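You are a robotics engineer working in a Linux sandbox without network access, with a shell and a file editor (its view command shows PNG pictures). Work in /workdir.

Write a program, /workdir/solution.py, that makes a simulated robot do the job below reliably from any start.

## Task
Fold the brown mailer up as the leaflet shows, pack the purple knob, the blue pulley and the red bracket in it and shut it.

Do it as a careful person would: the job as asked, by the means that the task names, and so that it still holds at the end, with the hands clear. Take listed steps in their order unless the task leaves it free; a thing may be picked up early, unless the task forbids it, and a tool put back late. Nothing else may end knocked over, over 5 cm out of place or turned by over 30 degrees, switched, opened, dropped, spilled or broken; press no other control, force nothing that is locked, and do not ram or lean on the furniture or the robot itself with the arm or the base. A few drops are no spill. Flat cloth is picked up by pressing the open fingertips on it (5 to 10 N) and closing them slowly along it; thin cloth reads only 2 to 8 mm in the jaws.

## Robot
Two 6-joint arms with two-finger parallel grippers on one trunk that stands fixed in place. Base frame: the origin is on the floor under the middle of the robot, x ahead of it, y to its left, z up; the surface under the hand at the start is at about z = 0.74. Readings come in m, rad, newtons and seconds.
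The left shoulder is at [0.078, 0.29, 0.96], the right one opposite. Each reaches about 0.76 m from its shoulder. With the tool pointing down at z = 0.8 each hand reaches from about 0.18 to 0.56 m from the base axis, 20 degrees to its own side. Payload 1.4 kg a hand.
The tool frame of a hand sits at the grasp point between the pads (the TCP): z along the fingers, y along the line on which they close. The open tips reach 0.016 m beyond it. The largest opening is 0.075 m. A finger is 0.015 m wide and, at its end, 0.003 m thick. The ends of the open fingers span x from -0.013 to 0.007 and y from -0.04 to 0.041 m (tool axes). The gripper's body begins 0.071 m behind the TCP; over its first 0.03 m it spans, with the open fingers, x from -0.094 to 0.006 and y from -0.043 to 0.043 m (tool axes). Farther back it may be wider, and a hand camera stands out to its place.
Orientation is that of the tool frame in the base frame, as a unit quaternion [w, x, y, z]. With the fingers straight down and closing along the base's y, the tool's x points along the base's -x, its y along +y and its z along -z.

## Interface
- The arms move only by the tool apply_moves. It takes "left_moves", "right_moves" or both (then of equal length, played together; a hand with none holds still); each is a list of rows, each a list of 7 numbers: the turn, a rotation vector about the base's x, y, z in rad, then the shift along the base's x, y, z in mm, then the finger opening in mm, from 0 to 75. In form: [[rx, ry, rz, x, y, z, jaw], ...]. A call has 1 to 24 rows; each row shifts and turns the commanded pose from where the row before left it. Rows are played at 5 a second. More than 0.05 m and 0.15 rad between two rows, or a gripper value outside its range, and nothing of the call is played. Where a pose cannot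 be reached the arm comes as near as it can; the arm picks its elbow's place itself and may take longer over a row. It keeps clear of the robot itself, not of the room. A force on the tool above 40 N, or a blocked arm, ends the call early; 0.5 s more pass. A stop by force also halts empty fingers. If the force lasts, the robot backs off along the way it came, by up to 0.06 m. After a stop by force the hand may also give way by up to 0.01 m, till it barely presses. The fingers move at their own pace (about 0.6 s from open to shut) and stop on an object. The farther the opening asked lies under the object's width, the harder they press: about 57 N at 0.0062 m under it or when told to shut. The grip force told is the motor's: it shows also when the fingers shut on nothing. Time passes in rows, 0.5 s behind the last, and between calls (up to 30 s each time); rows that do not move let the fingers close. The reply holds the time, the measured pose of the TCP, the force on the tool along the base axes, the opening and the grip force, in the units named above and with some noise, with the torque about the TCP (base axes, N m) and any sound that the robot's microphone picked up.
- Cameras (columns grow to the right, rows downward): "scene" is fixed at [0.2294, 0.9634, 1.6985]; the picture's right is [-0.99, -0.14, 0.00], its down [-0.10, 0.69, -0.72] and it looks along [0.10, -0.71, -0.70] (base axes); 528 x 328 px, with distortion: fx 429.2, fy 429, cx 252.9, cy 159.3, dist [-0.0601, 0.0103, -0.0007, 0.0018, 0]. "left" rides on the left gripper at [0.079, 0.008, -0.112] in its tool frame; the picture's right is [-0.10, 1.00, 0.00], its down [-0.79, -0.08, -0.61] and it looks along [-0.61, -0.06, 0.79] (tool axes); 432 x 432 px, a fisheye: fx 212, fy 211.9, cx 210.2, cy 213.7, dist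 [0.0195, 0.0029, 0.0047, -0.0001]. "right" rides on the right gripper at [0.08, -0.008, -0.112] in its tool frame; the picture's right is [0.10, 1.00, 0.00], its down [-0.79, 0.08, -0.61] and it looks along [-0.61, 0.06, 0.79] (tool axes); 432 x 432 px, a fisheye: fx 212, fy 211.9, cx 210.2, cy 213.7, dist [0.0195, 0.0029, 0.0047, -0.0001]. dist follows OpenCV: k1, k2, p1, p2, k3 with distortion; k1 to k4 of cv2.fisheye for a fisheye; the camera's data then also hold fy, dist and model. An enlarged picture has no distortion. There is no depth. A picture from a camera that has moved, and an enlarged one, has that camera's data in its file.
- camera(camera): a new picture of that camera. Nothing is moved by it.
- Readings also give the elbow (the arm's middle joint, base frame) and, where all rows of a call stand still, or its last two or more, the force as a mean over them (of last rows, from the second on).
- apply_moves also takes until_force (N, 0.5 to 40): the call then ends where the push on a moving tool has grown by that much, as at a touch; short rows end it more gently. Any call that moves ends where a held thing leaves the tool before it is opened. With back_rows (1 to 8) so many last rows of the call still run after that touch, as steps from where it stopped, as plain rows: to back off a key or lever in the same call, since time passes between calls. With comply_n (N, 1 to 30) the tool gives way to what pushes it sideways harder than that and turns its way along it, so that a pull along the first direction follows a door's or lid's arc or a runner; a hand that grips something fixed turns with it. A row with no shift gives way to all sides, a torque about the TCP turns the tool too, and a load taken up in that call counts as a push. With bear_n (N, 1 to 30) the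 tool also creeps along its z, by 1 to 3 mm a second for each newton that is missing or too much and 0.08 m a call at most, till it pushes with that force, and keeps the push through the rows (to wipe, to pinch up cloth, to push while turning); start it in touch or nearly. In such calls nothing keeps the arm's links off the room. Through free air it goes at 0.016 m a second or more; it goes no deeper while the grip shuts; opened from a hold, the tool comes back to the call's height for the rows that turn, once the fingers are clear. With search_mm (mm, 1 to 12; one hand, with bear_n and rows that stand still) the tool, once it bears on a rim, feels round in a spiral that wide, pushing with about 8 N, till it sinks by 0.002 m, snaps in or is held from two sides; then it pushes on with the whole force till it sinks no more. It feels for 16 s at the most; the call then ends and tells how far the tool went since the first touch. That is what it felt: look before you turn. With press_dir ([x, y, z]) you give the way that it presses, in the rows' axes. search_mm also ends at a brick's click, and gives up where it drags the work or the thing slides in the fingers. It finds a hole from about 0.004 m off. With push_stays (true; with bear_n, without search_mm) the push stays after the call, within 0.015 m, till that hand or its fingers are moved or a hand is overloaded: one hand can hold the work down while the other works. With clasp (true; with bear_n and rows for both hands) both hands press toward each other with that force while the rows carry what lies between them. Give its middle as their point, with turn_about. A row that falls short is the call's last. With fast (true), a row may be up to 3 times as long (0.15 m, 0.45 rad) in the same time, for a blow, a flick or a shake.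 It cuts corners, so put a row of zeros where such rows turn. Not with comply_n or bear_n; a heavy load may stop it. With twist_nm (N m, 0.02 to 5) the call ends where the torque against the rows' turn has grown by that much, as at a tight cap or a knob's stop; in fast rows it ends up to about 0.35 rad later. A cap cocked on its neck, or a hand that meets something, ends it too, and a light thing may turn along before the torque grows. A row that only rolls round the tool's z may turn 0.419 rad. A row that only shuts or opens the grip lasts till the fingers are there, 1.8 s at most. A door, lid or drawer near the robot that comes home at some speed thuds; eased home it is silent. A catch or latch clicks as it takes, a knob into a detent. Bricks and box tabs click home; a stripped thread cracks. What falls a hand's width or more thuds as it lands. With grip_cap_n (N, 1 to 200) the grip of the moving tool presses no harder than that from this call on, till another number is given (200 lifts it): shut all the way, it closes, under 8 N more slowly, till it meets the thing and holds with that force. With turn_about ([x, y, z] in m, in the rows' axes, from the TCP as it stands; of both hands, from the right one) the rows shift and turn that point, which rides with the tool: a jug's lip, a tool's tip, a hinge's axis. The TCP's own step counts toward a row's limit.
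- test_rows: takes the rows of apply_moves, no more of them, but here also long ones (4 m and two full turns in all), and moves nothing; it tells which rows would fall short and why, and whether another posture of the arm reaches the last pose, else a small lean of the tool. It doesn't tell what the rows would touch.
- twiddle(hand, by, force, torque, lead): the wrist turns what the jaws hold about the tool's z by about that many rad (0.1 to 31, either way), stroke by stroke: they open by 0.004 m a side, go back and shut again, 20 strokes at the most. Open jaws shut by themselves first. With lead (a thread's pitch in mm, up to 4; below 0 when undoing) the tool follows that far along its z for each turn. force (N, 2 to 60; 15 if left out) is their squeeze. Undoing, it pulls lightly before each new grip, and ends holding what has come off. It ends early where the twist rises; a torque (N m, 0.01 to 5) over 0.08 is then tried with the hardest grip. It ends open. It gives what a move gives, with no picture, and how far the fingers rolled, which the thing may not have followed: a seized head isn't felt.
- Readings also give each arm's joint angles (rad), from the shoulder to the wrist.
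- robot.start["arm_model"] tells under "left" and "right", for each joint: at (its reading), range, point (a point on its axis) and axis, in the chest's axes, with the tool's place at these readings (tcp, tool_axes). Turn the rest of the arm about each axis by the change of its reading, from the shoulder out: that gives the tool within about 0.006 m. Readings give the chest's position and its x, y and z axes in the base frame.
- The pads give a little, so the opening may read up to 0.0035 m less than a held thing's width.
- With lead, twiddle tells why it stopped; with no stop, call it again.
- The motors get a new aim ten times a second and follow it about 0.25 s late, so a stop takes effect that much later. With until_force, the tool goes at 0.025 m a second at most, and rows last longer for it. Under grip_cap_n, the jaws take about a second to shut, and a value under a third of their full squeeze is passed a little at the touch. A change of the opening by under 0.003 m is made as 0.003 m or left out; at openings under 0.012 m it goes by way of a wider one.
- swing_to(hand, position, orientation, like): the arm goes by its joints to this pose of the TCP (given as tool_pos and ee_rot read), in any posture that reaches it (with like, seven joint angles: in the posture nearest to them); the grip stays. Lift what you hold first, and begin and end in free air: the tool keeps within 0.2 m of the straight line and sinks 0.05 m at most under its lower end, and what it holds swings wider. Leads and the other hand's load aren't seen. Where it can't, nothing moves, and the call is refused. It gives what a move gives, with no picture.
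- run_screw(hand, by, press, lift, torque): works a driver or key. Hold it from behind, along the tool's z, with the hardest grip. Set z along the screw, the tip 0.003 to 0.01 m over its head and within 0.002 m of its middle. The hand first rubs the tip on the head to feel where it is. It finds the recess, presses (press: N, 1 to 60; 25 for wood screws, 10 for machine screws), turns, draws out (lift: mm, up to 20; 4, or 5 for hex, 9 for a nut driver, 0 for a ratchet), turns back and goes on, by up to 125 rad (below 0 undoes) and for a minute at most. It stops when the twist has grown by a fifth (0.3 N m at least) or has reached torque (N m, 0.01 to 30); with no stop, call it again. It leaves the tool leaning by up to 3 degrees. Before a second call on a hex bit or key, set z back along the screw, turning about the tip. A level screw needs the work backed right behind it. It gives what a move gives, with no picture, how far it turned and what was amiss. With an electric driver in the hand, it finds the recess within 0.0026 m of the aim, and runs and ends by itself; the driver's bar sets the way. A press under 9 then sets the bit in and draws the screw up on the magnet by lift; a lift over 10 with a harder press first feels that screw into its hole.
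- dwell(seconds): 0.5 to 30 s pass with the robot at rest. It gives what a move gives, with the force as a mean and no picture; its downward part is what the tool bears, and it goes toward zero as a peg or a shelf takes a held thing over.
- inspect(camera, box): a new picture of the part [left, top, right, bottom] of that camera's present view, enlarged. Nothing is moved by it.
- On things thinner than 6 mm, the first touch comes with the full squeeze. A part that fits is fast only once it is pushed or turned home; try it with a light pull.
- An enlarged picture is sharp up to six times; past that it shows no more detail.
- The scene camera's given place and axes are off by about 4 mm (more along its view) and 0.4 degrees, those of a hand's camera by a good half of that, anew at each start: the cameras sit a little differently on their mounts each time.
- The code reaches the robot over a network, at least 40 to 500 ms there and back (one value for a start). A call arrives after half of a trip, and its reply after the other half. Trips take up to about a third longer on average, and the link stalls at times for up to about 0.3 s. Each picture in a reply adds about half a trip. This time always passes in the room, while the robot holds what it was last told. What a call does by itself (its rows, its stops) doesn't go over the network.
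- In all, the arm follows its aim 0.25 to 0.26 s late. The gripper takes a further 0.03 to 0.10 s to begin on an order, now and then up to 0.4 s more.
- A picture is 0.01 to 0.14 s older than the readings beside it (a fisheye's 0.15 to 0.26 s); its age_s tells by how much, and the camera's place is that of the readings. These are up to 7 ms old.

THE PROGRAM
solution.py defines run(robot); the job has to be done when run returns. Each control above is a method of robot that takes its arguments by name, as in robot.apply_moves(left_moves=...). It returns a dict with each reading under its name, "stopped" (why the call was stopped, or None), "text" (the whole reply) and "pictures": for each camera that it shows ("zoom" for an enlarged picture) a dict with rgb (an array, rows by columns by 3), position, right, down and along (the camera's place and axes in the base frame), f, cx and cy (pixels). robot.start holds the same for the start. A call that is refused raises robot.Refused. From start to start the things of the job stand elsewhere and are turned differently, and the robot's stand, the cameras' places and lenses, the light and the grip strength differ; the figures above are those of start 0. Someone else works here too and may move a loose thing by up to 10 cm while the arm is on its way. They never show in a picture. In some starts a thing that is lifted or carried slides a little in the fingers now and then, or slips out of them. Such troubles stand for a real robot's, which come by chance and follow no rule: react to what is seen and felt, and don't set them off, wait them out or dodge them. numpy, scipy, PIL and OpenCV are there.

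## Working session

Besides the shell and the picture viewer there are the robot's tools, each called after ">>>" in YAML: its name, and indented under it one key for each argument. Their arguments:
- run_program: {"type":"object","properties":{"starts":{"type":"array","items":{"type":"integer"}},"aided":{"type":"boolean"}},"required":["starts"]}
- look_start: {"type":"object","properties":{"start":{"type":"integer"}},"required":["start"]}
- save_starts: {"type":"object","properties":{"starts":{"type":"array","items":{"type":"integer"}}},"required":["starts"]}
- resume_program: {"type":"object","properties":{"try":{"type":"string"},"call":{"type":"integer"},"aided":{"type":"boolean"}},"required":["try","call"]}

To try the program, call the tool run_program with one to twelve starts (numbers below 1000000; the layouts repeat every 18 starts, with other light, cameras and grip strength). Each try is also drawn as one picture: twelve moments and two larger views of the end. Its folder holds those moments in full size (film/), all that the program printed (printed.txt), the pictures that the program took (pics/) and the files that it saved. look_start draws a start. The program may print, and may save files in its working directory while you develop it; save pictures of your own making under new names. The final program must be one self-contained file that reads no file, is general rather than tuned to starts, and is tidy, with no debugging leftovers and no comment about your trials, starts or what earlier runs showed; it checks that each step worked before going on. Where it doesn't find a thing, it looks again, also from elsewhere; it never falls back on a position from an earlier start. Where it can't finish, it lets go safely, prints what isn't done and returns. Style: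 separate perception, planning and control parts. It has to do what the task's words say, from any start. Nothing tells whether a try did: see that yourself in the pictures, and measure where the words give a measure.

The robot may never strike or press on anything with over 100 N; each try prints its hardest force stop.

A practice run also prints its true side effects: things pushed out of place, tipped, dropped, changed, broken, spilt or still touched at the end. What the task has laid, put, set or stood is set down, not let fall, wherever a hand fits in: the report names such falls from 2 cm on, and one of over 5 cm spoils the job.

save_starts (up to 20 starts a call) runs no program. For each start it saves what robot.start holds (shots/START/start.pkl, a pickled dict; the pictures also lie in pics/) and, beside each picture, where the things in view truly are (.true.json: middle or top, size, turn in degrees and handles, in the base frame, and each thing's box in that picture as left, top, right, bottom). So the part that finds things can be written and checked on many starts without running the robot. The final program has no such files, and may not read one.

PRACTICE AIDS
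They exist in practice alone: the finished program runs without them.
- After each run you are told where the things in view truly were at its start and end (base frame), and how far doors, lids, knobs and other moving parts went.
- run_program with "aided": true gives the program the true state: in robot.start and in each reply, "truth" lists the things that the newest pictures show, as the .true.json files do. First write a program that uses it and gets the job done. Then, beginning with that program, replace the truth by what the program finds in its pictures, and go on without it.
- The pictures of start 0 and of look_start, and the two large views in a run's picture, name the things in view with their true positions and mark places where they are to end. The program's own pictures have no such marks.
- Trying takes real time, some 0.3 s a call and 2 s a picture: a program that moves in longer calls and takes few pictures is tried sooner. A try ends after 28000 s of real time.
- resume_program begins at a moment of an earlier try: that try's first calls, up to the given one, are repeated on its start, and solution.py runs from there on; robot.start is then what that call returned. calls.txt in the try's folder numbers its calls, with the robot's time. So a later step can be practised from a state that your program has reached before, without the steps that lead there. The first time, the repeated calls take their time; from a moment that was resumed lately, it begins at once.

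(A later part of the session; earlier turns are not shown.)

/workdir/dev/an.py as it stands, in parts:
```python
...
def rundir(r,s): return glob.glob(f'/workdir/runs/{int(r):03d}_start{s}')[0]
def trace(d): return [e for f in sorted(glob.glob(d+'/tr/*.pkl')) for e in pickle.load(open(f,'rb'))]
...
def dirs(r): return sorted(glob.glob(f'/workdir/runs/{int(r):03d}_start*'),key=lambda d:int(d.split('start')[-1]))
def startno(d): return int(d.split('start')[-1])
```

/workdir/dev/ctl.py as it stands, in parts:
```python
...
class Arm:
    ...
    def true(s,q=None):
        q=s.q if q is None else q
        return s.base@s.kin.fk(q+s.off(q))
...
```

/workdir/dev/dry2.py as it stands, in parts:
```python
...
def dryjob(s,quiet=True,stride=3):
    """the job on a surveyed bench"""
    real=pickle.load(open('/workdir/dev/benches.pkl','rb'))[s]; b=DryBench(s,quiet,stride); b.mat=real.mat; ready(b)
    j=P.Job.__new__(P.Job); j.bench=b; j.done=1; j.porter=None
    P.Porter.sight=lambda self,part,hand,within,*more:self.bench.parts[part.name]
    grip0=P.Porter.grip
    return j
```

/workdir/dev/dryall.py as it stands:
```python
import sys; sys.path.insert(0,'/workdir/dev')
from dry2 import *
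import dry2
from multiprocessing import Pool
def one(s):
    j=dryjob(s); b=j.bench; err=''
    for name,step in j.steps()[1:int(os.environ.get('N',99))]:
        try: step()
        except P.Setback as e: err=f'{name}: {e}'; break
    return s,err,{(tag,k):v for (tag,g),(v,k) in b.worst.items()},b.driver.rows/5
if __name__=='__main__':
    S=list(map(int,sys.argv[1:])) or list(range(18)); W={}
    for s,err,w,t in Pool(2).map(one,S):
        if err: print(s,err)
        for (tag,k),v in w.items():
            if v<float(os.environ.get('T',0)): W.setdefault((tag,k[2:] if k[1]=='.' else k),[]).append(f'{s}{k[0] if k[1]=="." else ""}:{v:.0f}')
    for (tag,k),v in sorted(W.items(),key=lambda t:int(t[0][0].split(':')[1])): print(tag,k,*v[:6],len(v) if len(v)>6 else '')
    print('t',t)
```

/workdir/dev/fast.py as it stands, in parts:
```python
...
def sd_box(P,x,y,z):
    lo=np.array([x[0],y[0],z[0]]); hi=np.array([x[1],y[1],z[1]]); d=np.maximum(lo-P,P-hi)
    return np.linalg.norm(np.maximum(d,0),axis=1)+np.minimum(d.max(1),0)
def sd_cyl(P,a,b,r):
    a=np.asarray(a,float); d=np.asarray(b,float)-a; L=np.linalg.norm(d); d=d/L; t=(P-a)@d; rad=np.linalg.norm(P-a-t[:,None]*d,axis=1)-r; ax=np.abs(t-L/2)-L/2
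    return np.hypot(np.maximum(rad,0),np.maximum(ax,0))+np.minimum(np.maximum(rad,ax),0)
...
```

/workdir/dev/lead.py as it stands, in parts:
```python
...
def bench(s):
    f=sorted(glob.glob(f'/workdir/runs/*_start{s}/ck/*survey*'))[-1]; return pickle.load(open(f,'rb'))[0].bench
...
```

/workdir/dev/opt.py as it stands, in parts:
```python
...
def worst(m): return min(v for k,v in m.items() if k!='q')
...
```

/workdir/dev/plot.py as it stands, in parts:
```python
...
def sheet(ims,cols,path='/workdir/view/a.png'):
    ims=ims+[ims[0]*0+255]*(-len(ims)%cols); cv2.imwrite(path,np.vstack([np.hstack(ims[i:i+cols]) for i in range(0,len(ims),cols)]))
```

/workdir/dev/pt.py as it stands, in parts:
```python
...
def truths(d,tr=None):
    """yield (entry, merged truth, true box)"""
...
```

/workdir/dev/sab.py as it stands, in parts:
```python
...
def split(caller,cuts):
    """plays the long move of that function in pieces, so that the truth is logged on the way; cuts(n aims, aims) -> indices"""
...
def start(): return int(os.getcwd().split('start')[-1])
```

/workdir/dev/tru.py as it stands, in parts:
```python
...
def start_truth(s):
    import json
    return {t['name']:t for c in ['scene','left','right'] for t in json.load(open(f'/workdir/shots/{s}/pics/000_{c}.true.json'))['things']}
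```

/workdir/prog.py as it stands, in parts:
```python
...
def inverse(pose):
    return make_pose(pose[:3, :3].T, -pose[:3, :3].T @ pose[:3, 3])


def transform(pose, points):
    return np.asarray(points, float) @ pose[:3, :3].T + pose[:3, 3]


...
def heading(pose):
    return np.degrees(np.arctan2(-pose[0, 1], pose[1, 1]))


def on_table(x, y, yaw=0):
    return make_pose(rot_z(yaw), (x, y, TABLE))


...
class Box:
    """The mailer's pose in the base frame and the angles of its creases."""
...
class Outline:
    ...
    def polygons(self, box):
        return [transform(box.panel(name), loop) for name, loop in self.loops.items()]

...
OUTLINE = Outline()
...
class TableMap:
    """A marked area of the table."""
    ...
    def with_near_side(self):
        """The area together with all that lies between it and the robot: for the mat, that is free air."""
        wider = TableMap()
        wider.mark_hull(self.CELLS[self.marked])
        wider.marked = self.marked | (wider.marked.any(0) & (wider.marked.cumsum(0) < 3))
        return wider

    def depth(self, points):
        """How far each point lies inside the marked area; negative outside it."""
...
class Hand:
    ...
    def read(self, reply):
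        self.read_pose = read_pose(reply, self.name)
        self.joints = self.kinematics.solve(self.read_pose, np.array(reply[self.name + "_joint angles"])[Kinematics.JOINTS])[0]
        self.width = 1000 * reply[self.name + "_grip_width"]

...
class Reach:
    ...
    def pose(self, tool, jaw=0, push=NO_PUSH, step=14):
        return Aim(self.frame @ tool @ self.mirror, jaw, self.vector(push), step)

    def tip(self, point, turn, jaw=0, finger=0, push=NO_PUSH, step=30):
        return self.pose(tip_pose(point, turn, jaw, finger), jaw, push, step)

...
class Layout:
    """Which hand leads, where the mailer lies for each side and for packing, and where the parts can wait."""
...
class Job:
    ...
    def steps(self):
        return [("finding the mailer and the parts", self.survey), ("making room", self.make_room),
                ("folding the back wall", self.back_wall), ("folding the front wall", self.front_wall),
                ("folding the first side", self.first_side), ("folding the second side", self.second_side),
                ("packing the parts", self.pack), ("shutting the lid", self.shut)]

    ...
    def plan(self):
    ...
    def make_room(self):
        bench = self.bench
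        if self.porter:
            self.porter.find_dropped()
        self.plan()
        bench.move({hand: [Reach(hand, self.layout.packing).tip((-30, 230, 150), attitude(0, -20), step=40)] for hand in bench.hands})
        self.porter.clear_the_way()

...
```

View /workdir/view/a.png

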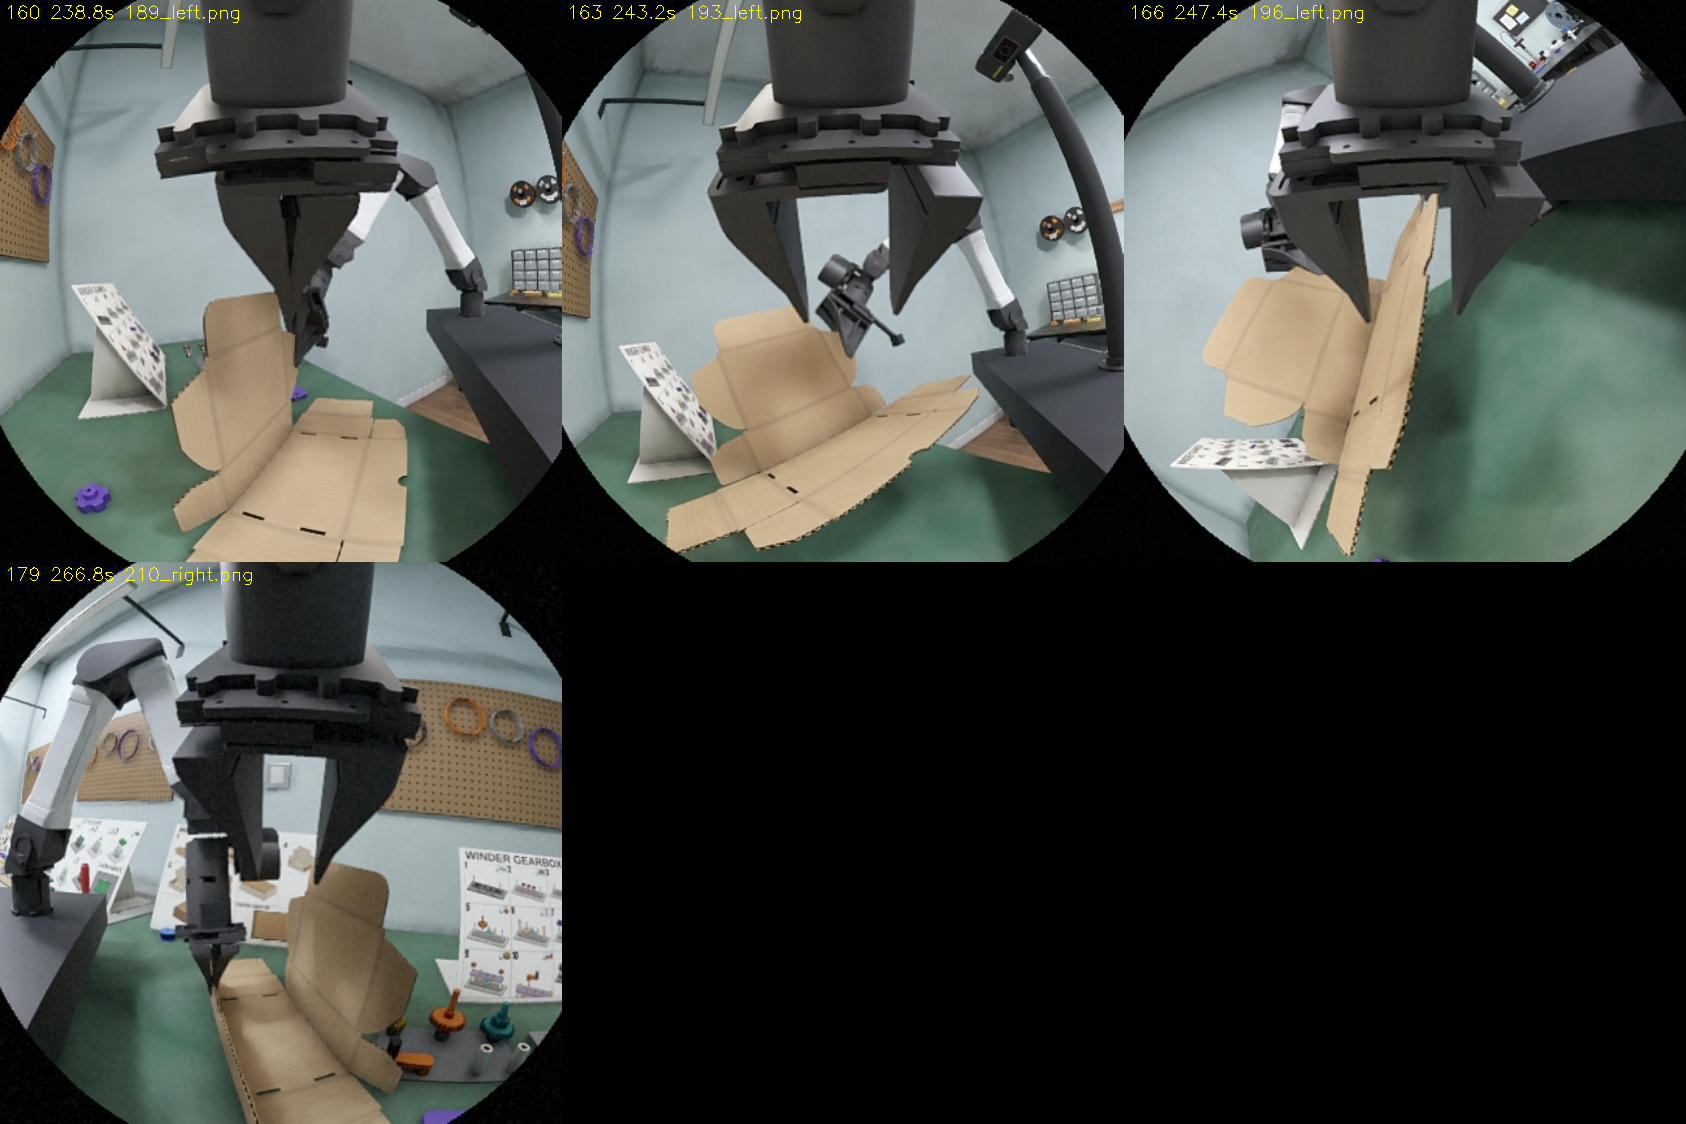

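```bash
cd /workdir && cat dev/dry2.py; T=14 python3 dev/dryall.py 15; python3 - <<'E'
import sys,glob,numpy as np,json
sys.path.insert(0,'/workdir/dev'); import an,pt,tru; P=an.P
for dd in sorted(glob.glob('/workdir/runs/0[89]*_start*')):
    if an.startno(dd)%18!=15 or not glob.glob(dd+'/ck/*make_room.pkl'): continue
    try: job=an.ck(dd,'make_room')
    except Exception as x: print(dd,x); continue
    L=job.layout; s=f"{dd.split('/')[-1]} start({L.start[0,3]:.0f},{L.start[1,3]:.0f},{P.heading(L.start):.0f}) first({L.first[0,3]:.0f},{L.first[1,3]:.0f},{P.heading(L.first):.0f}) second({L.second[0,3]:.0f},{L.second[1,3]:.0f},{P.heading(L.second):.0f})"
    n=0
    for e,m,tb in pt.truths(dd):
        if e['kind']=='move' and e['tag'].startswith('fold_ear:') and tb is not None:
            h=e['hands']['right']; tip=P.transform(h['tool'],[0,0,16]); b=P.Box(*e['box'])
            if tip[0]>460 and tip[2]<790 and n==0:
                n+=1; s+=f" | true({tb.pose[0,3]:.0f},{tb.pose[1,3]:.0f},{P.heading(tb.pose):.0f}) B{tb['back']:.0f}/{b['back']:.0f} ear{tb['back_ear_r']:.0f}/{b['back_ear_r']:.0f} tip {tip.round()} bel({b.pose[0,3]:.0f},{b.pose[1,3]:.0f})"
    print(s)
t=tru.start_truth(15)
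for k in t:
    if 'mailer' not in k or 'leaf' in k: print(k,t[k]['centre'],t[k].get('size'),t[k].get('yaw'))
E
```

```text
"""kinematic dry run of prog.py's steps with clearances"""
import sys,os,pickle,importlib,numpy as np,cv2
sys.path[:0]=['/workdir','/workdir/dev']
import prog as P, fast, tru
from geo import app,inv
ROOM={0:(0,0),1:(0,-100),2:(50,-150),3:(100,-50),4:(0,-50),5:(50,-150),6:(50,0),7:(0,-100),8:(0,-50),9:(50,0),10:(0,50),11:(0,-100),12:(0,-50),13:(100,-50),14:(50,0),16:(0,0),17:(50,-100)}
def room(s): return P.shift(*ROOM[s]) if s in ROOM else P.make_pose(P.rot_z(45),(0,0,0))@P.shift(50,-50)
SAMP={k:fast._samples(v.outline) for k,v in P.PANELS.items()}
LAB=np.concatenate([[k]*len(v) for k,v in SAMP.items()])
def cloud(box): return np.concatenate([app(box.panel(k),v) for k,v in SAMP.items()])
def allowed(tag,h):
    f=tag.split(':')[0]; a=['floor']; own=lambda *k:[h.own(x) for x in k]
    if h.hold: a+={'wing':own('wing'),'front wall':['front'],'side wall':own('inner','outer','top'),'lid':['lid']+own('wing')}.get(h.hold.thing,[])
    if f in('pry_wing','pinch_raised_wing'): a+=own('wing')+['lid']
    if f in('fork_front','fold_front','take_front_wall'): a+=['front']+own('wing')
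    if f in('lift_flap','seat_tabs','roll','lock','take_side_wall','fold_first','slide_by_wall'): a+=own('inner','outer','top')
    if f in('hold_lid','bend_wing','nudge_back','bend_flaps'): a+=own('wing')+['lid']
    if f in('bend_tuck','shut'): a+=['lid','tuck']
    return a
class Robot:
    def __init__(s,start): s.start=pickle.load(open(f'/workdir/shots/{start}/start.pkl','rb'))
class DryDriver(P.Driver):
    def move(s,aims,wait=0,grip=200):
        s.paths=paths=s._paths(aims,wait); s.orders={}
        for h,path in paths.items():
            s.orders[h]=o=h.orders(path); h.aim,h.order=path[-1],o[-1]; h.joints=h.order.joints; h.width=max(h.aim.jaw,40 if grip==10 or (h.hold and h.hold.thing in s.partnames) else 8.4)
        s.rows+=len(path)+5; s.clicks+=1
    rows=0; partnames=[p.name for p in P.PARTS]
    def dwell(s,t): s.rows+=5*t
    def restate(s,h): pass
    def is_clear(s,h,aims):
        try: o=h.orders(s._paths({h:aims},0)[h])
        except P.Setback: return False
        for x in o:
            pts=fast.Hand(h.name,h.arm.tool(x.joints),x.jaw).points()
            if np.hypot(np.maximum(pts[:,0]-160,0),np.maximum(pts[:,2]-850,0)).min()<12: return False
        return True
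class DryBench(P.Bench):
    def __init__(s,start,quiet=False,stride=2):
        super().__init__(Robot(start)); s.driver=DryDriver(s.driver.robot); s.hands=s.driver.hands; s.start=start; s.quiet=quiet; s.stride=stride
        t=tru.start_truth(start); s.box=P.Box(tru.flat_box(P,t['brown mailer'])); s.pics=0; s.low=[]; s.worst={}; s.tag=''; s.frames=[]; s.lines=[]
        for p in P.PARTS: q=t[p.name]; s.parts[p.name]=P.on_table(1000*q['centre'][0],1000*q['centre'][1],q['yaw'])
    def sees(s,hands,spread=P.ON_TABLE,others=()): s.pics+=len(hands); return True
    def confirm_hold(s,hand,thing,widths): hand.hold=P.Hold(thing,0,None); hand.width=40 if thing in s.parts else hand.width
    def move(s,aims,wait=0,pose=None,grip=200,**folds):
        f=sys._getframe(1)
        while f.f_code.co_name in('move','bend','release','look_out'): f=f.f_back
        tag=f'{f.f_code.co_name}:{f.f_lineno}'; before=s.box; super().move(aims,wait,pose,grip,**folds); after=s.box
        if s.stride is None: return
        paths,orders=s.driver.paths,s.driver.orders; n=len(next(iter(paths.values()))); m={}; R=inv(room(s.start))
        for i in sorted(set(range(0,n-wait,s.stride))|{n-1}):
            w=min(1,(i+1)/(n-wait)); box=P.Box(P.blend(before.pose,after.pose,w),{k:before[k]+w*(after[k]-before[k]) for k in after.folds})
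            Q=cloud(box); HS=[]; rep={}
            for h in s.hands:
                q,jaw=(orders[h][i].joints,paths[h][i].jaw) if h in paths else (h.order.joints,h.aim.jaw); T=h.arm.tool(q); jaw=max(jaw,40) if h.hold and h.hold.thing in s.parts else jaw; H=fast.Hand(h.name,T,jaw); H.pts=pts=H.points(); HS.append(H); c=h.name[0]
                if h not in paths and pose is None and not folds: continue
                rep[c+'.joint']=H.margin()
                if h in paths: rep[c+'.lean']=6-np.degrees(np.linalg.norm(P.turn_between(T,paths[h][i].pose)))-(0 if rep[c+'.joint']<4 else -9)
                for k,d in H.parts(Q).items():
                    if k in('f+','f-'): d=np.where(np.isin(LAB,allowed(tag,h)),99,d)
                    j=d.argmin(); rep[f'{c}.{k}/{LAB[j]}']=d[j]-1.4+(10 if k in('f+','f-') else 0)
                Z=app(inv(T),pts)[:,2]; rep[c+'.tbl']=pts[Z<-25,2].min()-740
                rep[c+'.plat']=np.hypot(np.maximum(pts[:,0]-160,0),np.maximum(pts[:,2]-850,0)).min()-25
                r=app(R,pts); rep[c+'.driver']=fast.sd_cyl(r,(490,440,740),(490,440,875),18).min(); rep[c+'.gear']=fast.sd_box(r,(335,450),(-480,-278),(740,823)).min()
                for nm,M in s.parts.items():
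                    if not(h.hold and h.hold.thing==nm) and tag.split(':')[0] not in('grip','set_down','put_aside'): rep[c+'.'+nm[0]+'part']=np.maximum(np.linalg.norm(pts[:,:2]-M[:2,3],axis=1)-26,pts[:,2]-760).min()
                s.low.append((tag,h.name,box.pose,pts[pts[:,2]<740+140]))
            for k,d in HS[0].parts(HS[1].pts).items(): rep['hh.'+k]=d.min()-4
            s.low.append((tag,'card',box.pose,Q[Q[:,2]<740+30]))
            r=app(R,Q); rep['card.gear']=fast.sd_box(r,(335,450),(-480,-278),(740,823)).min(); rep['card.plat']=np.hypot(np.maximum(Q[:,0]-160,0),np.maximum(787-Q[:,2],0)).min()
            for k,v in rep.items():
                if v<m.get(k,(1e9,))[0]: m[k]=(v,i)
            if tag in os.environ.get('V','').split(',') and i==n-1: s.render(tag,box,HS)
        best={}
        for k,(v,i) in sorted(m.items(),key=lambda t:t[1][0]):
            g=k[:2]+k.split('/')[-1] if '/' in k else k[:2] if k[:2]=='hh' else k
            if v<(12 if k[:2]=='hh' else 3.5 if 'joint' in k else 3 if 'lean' in k else 7) and g not in best:
                best[g]=f'{k}:{v:.0f}@{i}'; kk=(tag,g)
                if v<s.worst.get(kk,(1e9,))[0]: s.worst[kk]=(v,k)
        if best:
            s.lines.append(f'{tag} n{n} '+' '.join(best.values()))
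            if not s.quiet: print(s.lines[-1])
    def render(s,tag,box,HS,views=((180,5),(270,5),(180,89)),size=400):
        ims=[]; I=inv(P.laid_flat(box.pose))
        for az,el in views:
            V=np.array([[0,1,0],[0,0,-1],[-1,0,0]])@P.rot_y(el)@P.rot_z(-az); im=np.full((size,size,3),255,np.uint8); sc=size/640
            pr=lambda X:(app(I,X)-[0,0,130 if el<45 else 0])@V.T*sc+[size/2,size/2,0]
            Qs=[pr(L) for L in P.OUTLINE.polygons(box)]
            for Q in Qs: cv2.fillPoly(im,[np.int32(Q[:,:2])],(170,205,230))
            for Q in Qs: cv2.polylines(im,[np.int32(Q[:,:2])],True,(30,60,110),1)
            for H in HS:
                for p in pr(H.pts): cv2.circle(im,(int(p[0]),int(p[1])),0,(0,0,200) if H.h=='left' else (200,0,0),1)
            cv2.putText(im,tag,(4,16),0,0.5,(0,0,0),1); ims.append(im)
        s.frames.append(np.hstack(ims)); cv2.imwrite('/workdir/view/a.png',np.vstack(s.frames))
def ready(b):
    x,y=b.box.pose[:2,3]; c=P.on_table(max(330,x+30),np.clip(y,-60,100)); st=b.stride; b.stride=None
    b.move({h:[P.Reach(h,c).pose(P.make_pose(P.TOOL_DOWN,(0,170,210)),75,step=40)] for h in b.hands}); b.stride=st

def dryjob(s,quiet=True,stride=3):
    """the job on a surveyed bench"""
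    real=pickle.load(open('/workdir/dev/benches.pkl','rb'))[s]; b=DryBench(s,quiet,stride); b.mat=real.mat; ready(b)
    j=P.Job.__new__(P.Job); j.bench=b; j.done=1; j.porter=None
    P.Porter.sight=lambda self,part,hand,within,*more:self.bench.parts[part.name]
    grip0=P.Porter.grip
    return j
pry_wing:1703 gear 15r:-14 
crease_back:1748 plat 15l:3 
fork_front:1818 lean 15l:-8 
fork_front:1823 lean 15l:-2 
fold_ear:1879 plat 15r:4 15l:5 
fold_ear:1879 f-/front_ear_r 15r:6 
fold_ear:1879 f-/front_ear 15l:6 
fold_ear:1879 rail+/wing 15l:5 
fold_ear:1879 f-/back_ear 15l:6 
lift_flap:1925 card.gear 15:3 
lift_flap:1925 f+/front_ear_r 15r:5 
lift_flap:1926 card.gear 15:3 
lift_flap:1927 card.gear 15:7 
lift_flap:1927 f-/front_ear_r 15r:6 
raise_straight_flap:1937 f+/inner_r 15r:5 
raise_straight_flap:1937 f-/inner 15l:5 
slide_by_wall:2104 f+/front_ear_r 15r:5 
pick:2150 plat 15l:1 
grip:2170 plat 15l:-12 
grip:2171 plat 15l:-9 
grip:2175 plat 15l:-6 
set_down:2188 rail+/front 15l:6 
set_down:2188 rail-/front 15r:6 
put_aside:2212 plat 15l:-8 
lower:2378 f-/tuck 15l:7 
set_straight:2468 f-/outer_r 15r:5 
set_straight:2468 f+/inner_r 15r:5 
t 701.2
081_start536523 start(239,264,18) first(380,100,-5) second(380,145,5)
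081_start598641 start(253,258,16) first(380,120,-5) second(380,125,5)
083_start213 start(247,255,18) first(380,100,-5) second(380,125,5) | true(391,105,-7) B84/84 ear-13/-13 tip [474. -20. 766.] bel(384,109)
083_start536523 start(239,264,18) first(380,100,-5) second(380,145,5) | true(398,95,-6) B84/84 ear-16/-18 tip [477. -20. 768.] bel(382,106)
084_start213 start(247,255,18) first(380,110,-5) second(380,125,5) | true(397,110,-7) B85/84 ear-17/-16 tip [481. -12. 769.] bel(390,116)
084_start438927 start(244,260,17) first(380,100,-5) second(380,125,-0) | true(400,98,-5) B85/85 ear-16/-17 tip [483. -19. 770.] bel(388,105)
084_start536523 start(239,264,18) first(380,100,-5) second(380,145,5) | true(398,95,-6) B85/84 ear-14/-13 tip [472. -21. 768.] bel(383,107)
085_start545883 start(244,256,17) first(380,120,-5) second(380,125,5) | true(396,124,-5) B84/84 ear-18/-36 tip [487.  20. 768.] bel(383,129)
092_start1815 start(252,265,18) first(380,110,-5) second(380,135,5)
092_start3615 start(244,257,18) first(380,100,-5) second(380,130,5)
092_start5415 start(241,263,18) first(380,100,-5) second(380,135,5)
092_start698523 start(244,258,16) first(380,155,-5) second(380,125,5)
092_start7215 start(250,257,16) first(380,120,-5) second(380,125,5)
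092_start84003 start(250,267,17) first(380,110,-5) second(380,135,5)
097_start10815 start(254,256,16) first(380,120,-5) second(380,125,5)
097_start1815 start(252,265,18) first(380,110,-5) second(380,135,5)
097_start5415 start(241,263,18) first(380,115,-0) second(380,145,5)
097_start698523 start(244,258,16) first(380,165,-5) second(380,125,5)
097_start7215 start(250,257,16) first(380,120,-5) second(380,135,5)
097_start9015 start(244,252,18) first(380,110,-5) second(380,125,5)
purple knob [0.203, 0.532, 0.75] [0.044, 0.046, 0.02] 65.0
blue pulley [0.42, 0.09, 0.75] [0.042, 0.042, 0.02] 65.0
red bracket [0.35, -0.079, 0.75] [0.044, 0.044, 0.02] 15.0
mailer leaflet [0.479, 0.54, 0.873] [0.42, 0.193, 0.265] -28.0
```

```bash
cd /workdir && cat > dev/ear100.py <<'E'
import sys,glob,numpy as np,pickle
sys.path.insert(0,'/workdir/dev'); import an,pt,tru; P=an.P
from multiprocessing import Pool
def one(dd):
    out=[];prev=None;n={}
    try:
        for e,m,tb in pt.truths(dd):
            if e['kind']!='move' or tb is None: continue
            if e['tag'].startswith('fold_ear:') and len(e['moved'])==1:
                name=e['moved'][0]; h=e['hands'][name]; b=P.Box(*e['box']); s=1 if name=='left' else -1; ear='back_ear'+('' if s>0 else '_r')
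                tip=P.transform(P.inverse(b.pose)@h['aim'],[0,0,16])
                if tip[0]>66 and tip[2]<45 and s*tip[1]>100 and not np.any(h['push']):
                    n[name]=n.get(name,0)+1
                    out.append((dd.split('/')[-1],name,len(n),n[name],tb[ear],b[ear],tb['back'],b['back'],*tip))
    except Exception as x: print(dd,x)
    return out
if __name__=='__main__':
    D=[d for r in (76,81,83,84,85,88) for d in an.dirs(r) if glob.glob(d+'/tr/*')]
    R=[r for o in Pool(2).map(one,D) for r in o]; pickle.dump(R,open('/tmp/ear.pkl','wb'))
    for side in (1,2):
        A=np.array([r[4:] for r in R if r[2]==side and r[3]==1]); print('side',side,len(A))
        for k,nm in enumerate(('true ear','belief','true back','belief back','u','v','z')): print('  ',nm,np.percentile(np.abs(A[:,k]) if nm=='v' else A[:,k],[0,5,25,50,75,95,100]).round())
        print('   true-belief',np.percentile(A[:,0]-A[:,1],[0,5,25,50,75,95,100]).round())
        print('   pairs with belief<-24',sorted((round(a[1]),round(a[0])) for a in A if a[1]<-24))
        print('   pairs with true<-24',sorted((round(a[1]),round(a[0])) for a in A if a[0]<-24))
    print([(r[0],r[1],r[3],round(r[4]),round(r[5])) for r in R if r[3]>1])
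E
OMP_NUM_THREADS=1 python3 dev/ear100.py
```

```text
side 1 58
   true ear [-28. -23. -19. -15. -13.  -9.  -8.]
   belief [-24. -22. -18. -14. -12.  -9.  -8.]
   true back [83. 84. 84. 85. 85. 86. 89.]
   belief back [83. 84. 84. 84. 85. 86. 89.]
   u [ 99.  99. 101. 104. 106. 107. 107.]
   v [109. 111. 115. 118. 120. 122. 123.]
   z [27. 27. 27. 28. 28. 29. 31.]
   true-belief [-4. -2. -2. -1.  0.  1.  5.]
   pairs with belief<-24 [(-24, -28)]
   pairs with true<-24 [(-24, -28), (-24, -25)]
side 2 52
   true ear [-22. -18. -14. -11.  -9.  -6.  -5.]
   belief [-20. -16. -13. -11.  -9.  -6.  -5.]
   true back [87. 88. 88. 88. 90. 91. 91.]
   belief back [89. 89. 89. 89. 89. 89. 89.]
   u [ 93.  94.  97.  98.  99. 101. 103.]
   v [114. 117. 120. 121. 122. 125. 126.]
   z [31. 31. 31. 31. 31. 31. 31.]
   true-belief [-3. -2. -1. -1. -0.  1.  2.]
   pairs with belief<-24 []
   pairs with true<-24 []
[('076_start237782', 'left', 2, 10, 10)]
```

```bash
cd /workdir && cat > dev/map100.py <<'E'
import sys,glob,numpy as np,cv2
sys.path.insert(0,'/workdir/dev'); import an,pt,tru; P=an.P
T={}
for e in an.trace(an.rundir(85,545883))[:60]:
    for t in e.get('truth') or []: T.setdefault(t['name']+str(round(t['centre'][1],2)) if 'mailer' not in t['name'] else t['name'],t)
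for k,t in T.items():
    if 'mailer' not in k: print(k,t['centre'],t.get('size'),t.get('yaw'),t.get('handles'))
ims=[]
for r,s in ((85,545883),(84,213),(97,698523),(92,5415)):
    job=an.ck(an.rundir(r,s),'make_room'); L=job.layout; m=job.bench.mat
    free=m.with_near_side(); im=np.zeros((*m.marked.shape,3),np.uint8); im[free.marked]=(90,90,90); im[m.marked]=(60,150,60)
    im=cv2.resize(im,None,fx=10,fy=10,interpolation=cv2.INTER_NEAREST)
    px=lambda p:np.int32((np.asarray(p)[...,:2]-m.ORIGIN+5)[...,::-1])
    for L_ in P.OUTLINE.polygons(P.Box(L.first,{'back':84,'front':90,'back_ear_r':-16})): cv2.polylines(im,[px(L_).copy()],True,(0,255,255),1)
    off=P.Box(*[e for e in an.trace(an.rundir(r,s)) if e['kind']=='step'][0]['box']).pose[:2,3]-(252,252)
    for k,t in T.items():
        if 'mailer' in k or 'size' not in t or k[:4] in('purp','blue','red '): continue
        w,h=np.array(t['size'][:2])*500; F=P.on_table(1000*t['centre'][0]+off[0],1000*t['centre'][1]+off[1],t['yaw'])
        cv2.polylines(im,[px(P.transform(F,[(w,h,0),(w,-h,0),(-w,-h,0),(-w,h,0)])).copy()],True,(0,0,255),1)
    im=im[:580,500:1250][::-1,::-1].copy(); cv2.putText(im,f'{r} {s} off {off.round()}',(4,18),0,.6,(255,255,255),1); ims.append(im)
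tru.sheet(ims,2)
E
python3 dev/map100.py; grep -n "def raising" -B2 -A22 src/5_planning.py; grep -n "def behind" -A14 src/5_planning.py
```

```text
purple knob0.53 [0.203, 0.532, 0.75] [0.044, 0.046, 0.02] 65.0 None
blue pulley0.09 [0.42, 0.09, 0.75] [0.042, 0.042, 0.02] 65.0 None
red bracket-0.08 [0.35, -0.079, 0.75] [0.044, 0.044, 0.02] 15.0 None
crank-0.0 [0.506, -0.003, 0.766] [0.06, 0.02, 0.046] 135.0 None
bearing plate-0.14 [0.523, -0.141, 0.744] [0.188, 0.044, 0.009] -45.0 None
red hex driver0.61 [0.071, 0.615, 0.818] [0.025, 0.025, 0.142] -45.0 None
tool stand0.62 [0.016, 0.624, 0.763] [0.13, 0.1, 0.046] -45.0 None
stripped gearwheel0.67 [-0.004, 0.67, 0.763] [0.026, 0.026, 0.031] -45.0 None
purple knob0.3 [0.607, 0.298, 0.85] [0.044, 0.046, 0.02] 64.0 None
spool pinion0.06 [0.546, 0.057, 0.774] [0.027, 0.027, 0.061] -45.0 None
spacer tube-0.07 [0.57, -0.066, 0.763] [0.016, 0.016, 0.04] -45.0 None
crank gear0.01 [0.595, 0.007, 0.783] [0.052, 0.052, 0.079] -45.0 None
gear holder-0.02 [0.575, -0.02, 0.747] [0.192, 0.105, 0.015] -45.0 None
blue pulley0.46 [0.347, 0.455, 0.787] [0.042, 0.042, 0.02] 125.0 None
blue pulley0.45 [0.343, 0.453, 0.75] [0.042, 0.042, 0.02] 125.0 None
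red bracket-0.3 [0.573, -0.301, 0.79] [0.044, 0.044, 0.02] 100.0 None
gearbox base-0.2 [0.746, -0.201, 0.778] [0.22, 0.09, 0.075] -45.0 None
red bracket-0.28 [0.588, -0.285, 0.783] [0.044, 0.044, 0.02] 139.0 None
spacer tube-0.1 [0.607, -0.103, 0.763] [0.016, 0.016, 0.04] -45.0 None
104-        return self.aim(frame, 0, 35, self.first_twist(frame))
105-
106:    def raising(self, room, frames, back, wing=None, lid=0):
107-        """The aim for this angle of the back wall in the first frame, and the wing's angle at that aim.
108-
109-        Its twist is one that the arm can keep in all the frames; where need be, the wing is bent farther.
110-        """
111-        wing = np.interp(back, [20, 45, 60, 75, 98], [35, 30, 25, 18, 10]) if wing is None else wing
112-        wanted = np.interp(back, [20, 45, 55, 75, 98], [-14, -5, 10, 18, 22])
113-        options = [(0.4 * abs(twist - wanted) + 0.7 * more, twist, wing + more) for twist in range(-35, 51, 5) for more in (0, 8, 16)]
114-        best, best_merit = None, -np.inf
115-        for cost, twist, angle in sorted(options):
116-            if 10 - cost > best_merit:
117-                aims = [self.aim(frame, back, angle, twist, lid) for frame in frames]
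118-                merit = min(room.margin(self.hand, aims), 10) - cost
119-                if merit > best_merit:
120-                    best, best_merit = (aims[0], angle), merit
121-        return best
122-
123-    def first_twist(self, frame):
124-        """The wrist cannot point the fingers back at the robot."""
125-        return -14 + np.clip(self.hand.side * heading(frame) + 5, -20, 0)
126-
127-    def refit(self, frame, back, wing):
128-        """Takes over where the pads truly sit, given the folds that the hand was sent to make."""
27:def behind(panel, folds, spot, turn, jaw=0, finger=0, gap=0):
28-    """The tool whose finger touches a panel's outer face, with the fingertip over a spot of the panel."""
29-    frame = panel_pose(panel, folds)
30-    tool = make_pose(turn, transform(frame, [*spot, 0]) - turn @ (PAD_MIDDLE + [0, finger * jaw / 2, 0]))
31-    points = transform(inverse(frame) @ tool, finger_points(jaw, finger))
32-    depth = points[in_polygon(points, PANELS[panel].outline), 2].max()
33-    return shift(*(-(depth + gap) * frame[:3, 2])) @ tool
34-
35-
36-def tilt(angle):
37-    """The box frame with its front raised about the back crease."""
38-    return turn_about((BACK_U, 0, CARD / 2), (0, 1, 0), angle)
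39-
40-
41-def viewing(camera, target):
```

View /workdir/view/a.png

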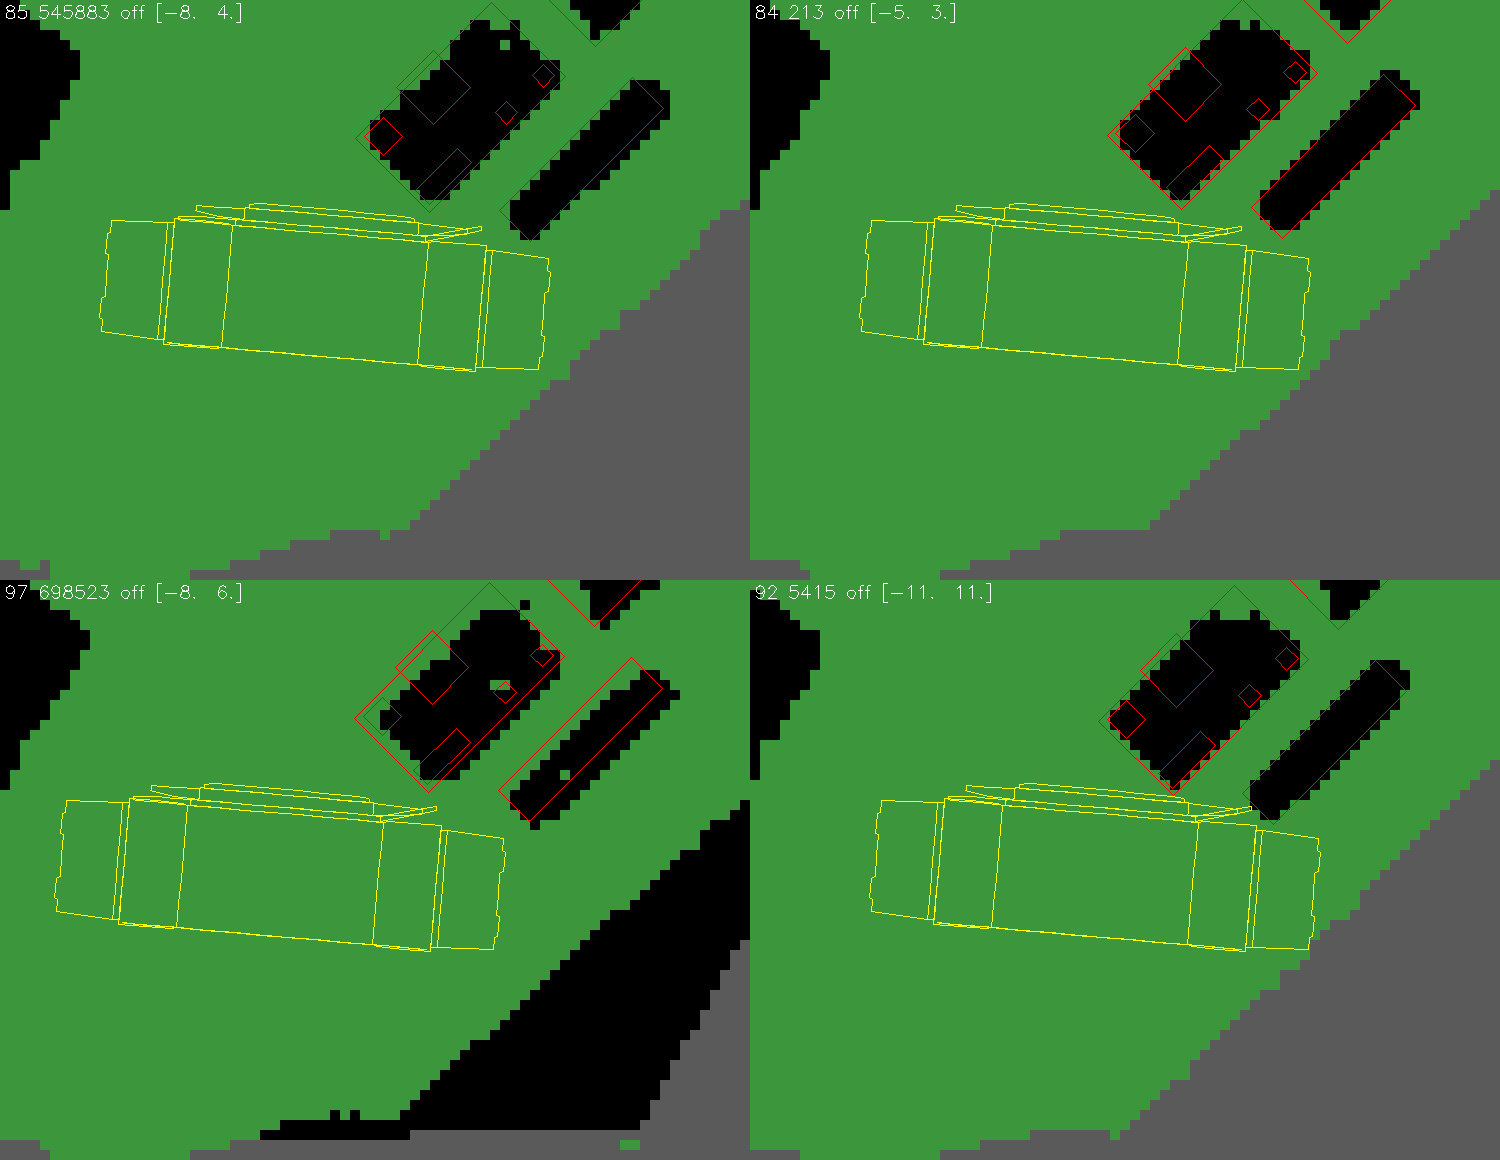

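```bash
cd /workdir && cat > dev/place100.py <<'E'
import sys,glob,numpy as np,pickle,types
sys.path.insert(0,'/workdir/dev'); import an,tru; P=an.P
from multiprocessing import Pool
def places(mat,side,weights):
    def zone(us,vs): return np.array([(u,side*v,0) for u in range(*us,15) for v in range(*vs,10)])
    free=mat.with_near_side()
    def fast(area):
        D=area.depth(P.TableMap.CELLS)
        def f(p):
            i=np.clip(np.round((p[:,:2]-area.ORIGIN)/10).astype(int),0,np.array(D.shape)-1); return D[i[:,0],i[:,1]]
        return f
    m,f=fast(mat),fast(free)
    zones=((m,zone((-90,91),(-240,231)),1),(f,zone((-90,91),(240,351)),1),(f,zone((105,136),(-90,251)),2),(f,zone((150,196),(130,251)),0.5))
    spot=zone((100,116),(90,151)); C=[]
    for nearer in (0,15):
        for y in range(-180,181,5):
            for yaw in (0,5):
                p=P.on_table(395-nearer,y,side*yaw)
                c=sum(w*np.sum(a(P.transform(p,z))<5) for a,z,w in zones)/900+np.sum(np.square([nearer/220,y/1500,max(0,-side*y-90)/350,yaw/150]))
                C.append((c,np.sum(f(P.transform(p,spot))<5)/900,395-nearer,y,side*yaw))
    C=np.array(C); return [tuple(int(v) for v in C[np.argmin(C[:,0]+w*C[:,1]),2:]) for w in weights]
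def one(d):
    try: job=an.ck(d,'make_room')
    except Exception: return None
    L=job.layout; return d.split('/')[-1],an.startno(d)%18,[places(job.bench.mat,h.side,(0,5,10,20)) for h in (L.leader,L.follower)]
if __name__=='__main__':
    D=[d for r in (81,83,84,85,88,92,97) for d in an.dirs(r) if glob.glob(d+'/ck/*make_room.pkl')]
    R=[r for r in Pool(2).map(one,D) if r]; print(len(R),'maps, layouts',sorted({r[1] for r in R}))
    for n,l,(a,b) in sorted(R,key=lambda r:r[1]):
        if l==15 or len(set(a))>1 or len(set(b))>1: print(l,n,a,'second',b if len(set(b))>1 else b[0])
E
OMP_NUM_THREADS=1 python3 dev/place100.py
```

```text
76 maps, layouts [0, 1, 2, 3, 4, 5, 6, 7, 8, 9, 10, 11, 12, 13, 14, 15, 16, 17]
15 081_start536523 [(380, 100, -5), (380, 100, -5), (380, 100, -5), (380, 100, -5)] second (380, 145, 5)
15 081_start598641 [(380, 120, -5), (380, 90, -5), (380, 90, -5), (380, 90, -5)] second (380, 125, 5)
15 083_start213 [(380, 100, -5), (380, 100, -5), (380, 100, -5), (380, 145, -5)] second (380, 125, 5)
15 083_start536523 [(380, 100, -5), (380, 110, -5), (380, 110, -5), (380, 110, -5)] second (380, 145, 5)
15 084_start213 [(380, 110, -5), (380, 100, -5), (380, 100, -5), (380, 145, -5)] second (380, 125, 5)
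15 084_start438927 [(380, 100, -5), (380, 100, -5), (380, 100, -5), (380, 75, 0)] second (380, 125, 0)
15 084_start536523 [(380, 100, -5), (380, 110, -5), (380, 110, -5), (380, 110, -5)] second (380, 145, 5)
15 085_start545883 [(380, 120, -5), (380, 110, -5), (380, 110, -5), (380, 110, -5)] second (380, 125, 5)
15 092_start1815 [(380, 110, -5), (380, 110, -5), (380, 110, -5), (380, 150, -5)] second (380, 135, 5)
15 092_start3615 [(380, 100, -5), (380, 100, -5), (380, 100, -5), (395, 55, 0)] second (380, 130, 5)
15 092_start5415 [(380, 100, -5), (380, 100, -5), (380, 85, 0), (380, 85, 0)] second (380, 135, 5)
15 092_start7215 [(380, 120, -5), (380, 100, -5), (380, 100, -5), (380, 65, 0)] second (380, 125, 5)
15 092_start84003 [(380, 110, -5), (380, 110, -5), (380, 110, -5), (380, 155, -5)] second (380, 135, 5)
15 092_start698523 [(380, 155, -5), (380, 175, -5), (380, 175, -5), (380, 175, -5)] second (380, 125, 5)
15 097_start1815 [(380, 110, -5), (380, 110, -5), (380, 110, -5), (380, 150, -5)] second (380, 135, 5)
15 097_start5415 [(380, 115, 0), (380, 100, -5), (380, 85, 0), (380, 85, 0)] second (380, 145, 5)
15 097_start7215 [(380, 120, -5), (380, 100, -5), (380, 100, -5), (380, 175, -5)] second (380, 135, 5)
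15 097_start9015 [(380, 110, -5), (380, 90, -5), (380, 90, -5), (380, 90, -5)] second (380, 125, 5)
15 097_start10815 [(380, 120, -5), (380, 90, -5), (380, 135, -5), (380, 135, -5)] second (380, 125, 5)
15 097_start698523 [(380, 165, -5), (380, 175, -5), (380, 175, -5), (380, 175, -5)] second (380, 125, 5)
```

```bash
cd /workdir && cat > dev/crank100.py <<'E'
import sys,numpy as np,types
sys.path[:0]=['/workdir','/workdir/dev']
src=open('/workdir/dev/dry2.py').read()
src=src.replace("rep[c+'.gear']=fast.sd_box(r,(335,450),(-480,-278),(740,823)).min()","rep[c+'.gear']=gear(pts)-25")
src=src.replace("rep['card.gear']=fast.sd_box(r,(335,450),(-480,-278),(740,823)).min()","rep['card.gear']=gear(Q)-25")
src+='''
def gear(p):
    return min(fast.sd_cyl(p,(490,13,745),(490,13,790),6).min(),fast.sd_cyl(p,(492,11,755),(520,-17,755),10).min(),fast.sd_cyl(p,(546,57,745),(546,57,805),13).min(),
               fast.sd_cyl(p,(595,7,745),(595,7,823),26).min(),fast.sd_cyl(p,(570,-66,745),(570,-66,783),8).min())
'''
D=types.ModuleType('D'); exec(src,D.__dict__); P=D.P
from multiprocessing import Pool
def one(a):
    x,y,yaw=a; f0=P.Layout.folding_place
    P.Layout.folding_place=lambda s,h:P.on_table(x,y,yaw) if h.side<0 else P.on_table(380,125,5)
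    j=D.dryjob(15,stride=2); b=j.bench
    room0=D.room; j.plan()
    try:
        for name,step in j.steps()[2:5]: step()
    except P.Setback as e: return a,str(e)
    out={}
    for (tag,g),(v,k) in b.worst.items():
        if 'gear' in k: kk=tag.split(':')[0]+'.'+k.split('.')[0]; out[kk]=min(out.get(kk,99),round(v+25))
        elif ('plat' in k and v<3) or ('lean' in k and v<0): out[tag.split(':')[0]+'.'+k]=round(v)
    return a,out
if __name__=='__main__':
    for a,o in Pool(2).imap(one,[(380,y,-5) for y in (60,75,90,100,110,120,135,150,165,180)]+[(380,80,0),(370,100,-5),(370,100,0)]): print(a,o)
E
OMP_NUM_THREADS=1 python3 dev/crank100.py
```

```text
(380, 60, -5) {'pry_wing.r': -1, 'bring_to_place.r': 21, 'bring_to_place.card': 6, 'crease_back.card': 6, 'fold_front.card': 30, 'fork_front.card': 30, 'fold_ears.card': 29, 'lift_flap.card': 4, 'nudge_back.card': 29}
(380, 75, -5) {'pry_wing.r': -1, 'bring_to_place.r': 21, 'bring_to_place.card': 7, 'crease_back.card': 7, 'fold_ears.card': 31, 'lift_flap.card': 5, 'nudge_back.card': 31}
(380, 90, -5) {'pry_wing.r': -1, 'bring_to_place.r': 21, 'bring_to_place.card': 8, 'crease_back.card': 8, 'fork_front.l.lean': -2, 'fold_ear.r': 23, 'fold_ears.card': 32, 'lift_flap.card': 5, 'nudge_back.card': 32}
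(380, 100, -5) {'pry_wing.r': -1, 'bring_to_place.r': 21, 'bring_to_place.card': 8, 'crease_back.card': 8, 'fork_front.l.lean': -4, 'fold_ear.r': 17, 'lift_flap.card': 6}
(380, 110, -5) {'pry_wing.r': -1, 'bring_to_place.r': 21, 'bring_to_place.card': 9, 'crease_back.card': 9, 'fork_front.l.lean': -2, 'fold_ear.r': 12, 'lift_flap.card': 5}
(380, 120, -5) {'pry_wing.r': -1, 'bring_to_place.r': 21, 'bring_to_place.card': 12, 'crease_back.card': 12, 'fork_front.l.lean': -4, 'fold_ear.r': 6, 'lift_flap.card': 6}
(380, 135, -5) {'pry_wing.r': -1, 'bring_to_place.r': 21, 'bring_to_place.card': 18, 'crease_back.card': 18, 'crease_back.r.plat': 1, 'fork_front.l.lean': -7, 'fold_ear.r': -1, 'lift_flap.card': 7}
(380, 150, -5) {'pry_wing.r': -1, 'bring_to_place.r': 21, 'bring_to_place.card': 19, 'crease_back.card': 19, 'crease_back.r.plat': -3, 'fork_front.l.lean': -3, 'fold_front.l.lean': -1, 'fold_front.card': 32, 'hold_mailer.card': 32, 'fold_ear.card': 32, 'fold_ear.r': -4, 'lift_flap.card': 13}
(380, 165, -5) {'pry_wing.r': -1, 'bring_to_place.r': 21, 'bring_to_place.card': 24, 'crease_back.card': 24, 'crease_back.r.plat': -8, 'fold_front.l.lean': -4, 'fork_front.l.lean': -5, 'fold_front.card': 28, 'hold_mailer.card': 28, 'fold_ear.card': 28, 'fold_ear.r': -2, 'lift_flap.card': 21}
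(380, 180, -5) {'pry_wing.r': -1, 'bring_to_place.r': 21, 'bring_to_place.card': 30, 'crease_back.card': 30, 'crease_back.r.plat': -13, 'fold_front.l.lean': -7, 'fork_front.l.lean': -8, 'fold_front.card': 30, 'hold_mailer.card': 30, 'fold_ear.card': 30, 'fold_ear.r': 1, 'lift_flap.card': 32}
(380, 80, 0) {'pry_wing.r': -1, 'bring_to_place.r': 21, 'bring_to_place.card': 3, 'crease_back.card': 3, 'crease_back.l.plat': -5, 'fold_ear.r': 16, 'fold_ears.card': 26, 'lift_flap.card': 0, 'nudge_back.card': 26}
(370, 100, -5) {'pry_wing.r': -1, 'bring_to_place.r': 21, 'bring_to_place.card': 18, 'crease_back.card': 18, 'crease_back.l.plat': -5, 'fork_front.l.lean': 0, 'fold_ear.r.plat': -2, 'fold_ear.r': 20, 'lift_flap.card': 13, 'lift_flap.r.plat': 3, 'seat_tabs.r.plat': 0}
(370, 100, 0) {'pry_wing.r': -1, 'bring_to_place.r': 21, 'bring_to_place.card': 10, 'crease_back.card': 10, 'crease_back.l.plat': -11, 'fold_ear.r': 12, 'lift_flap.card': 7}
```

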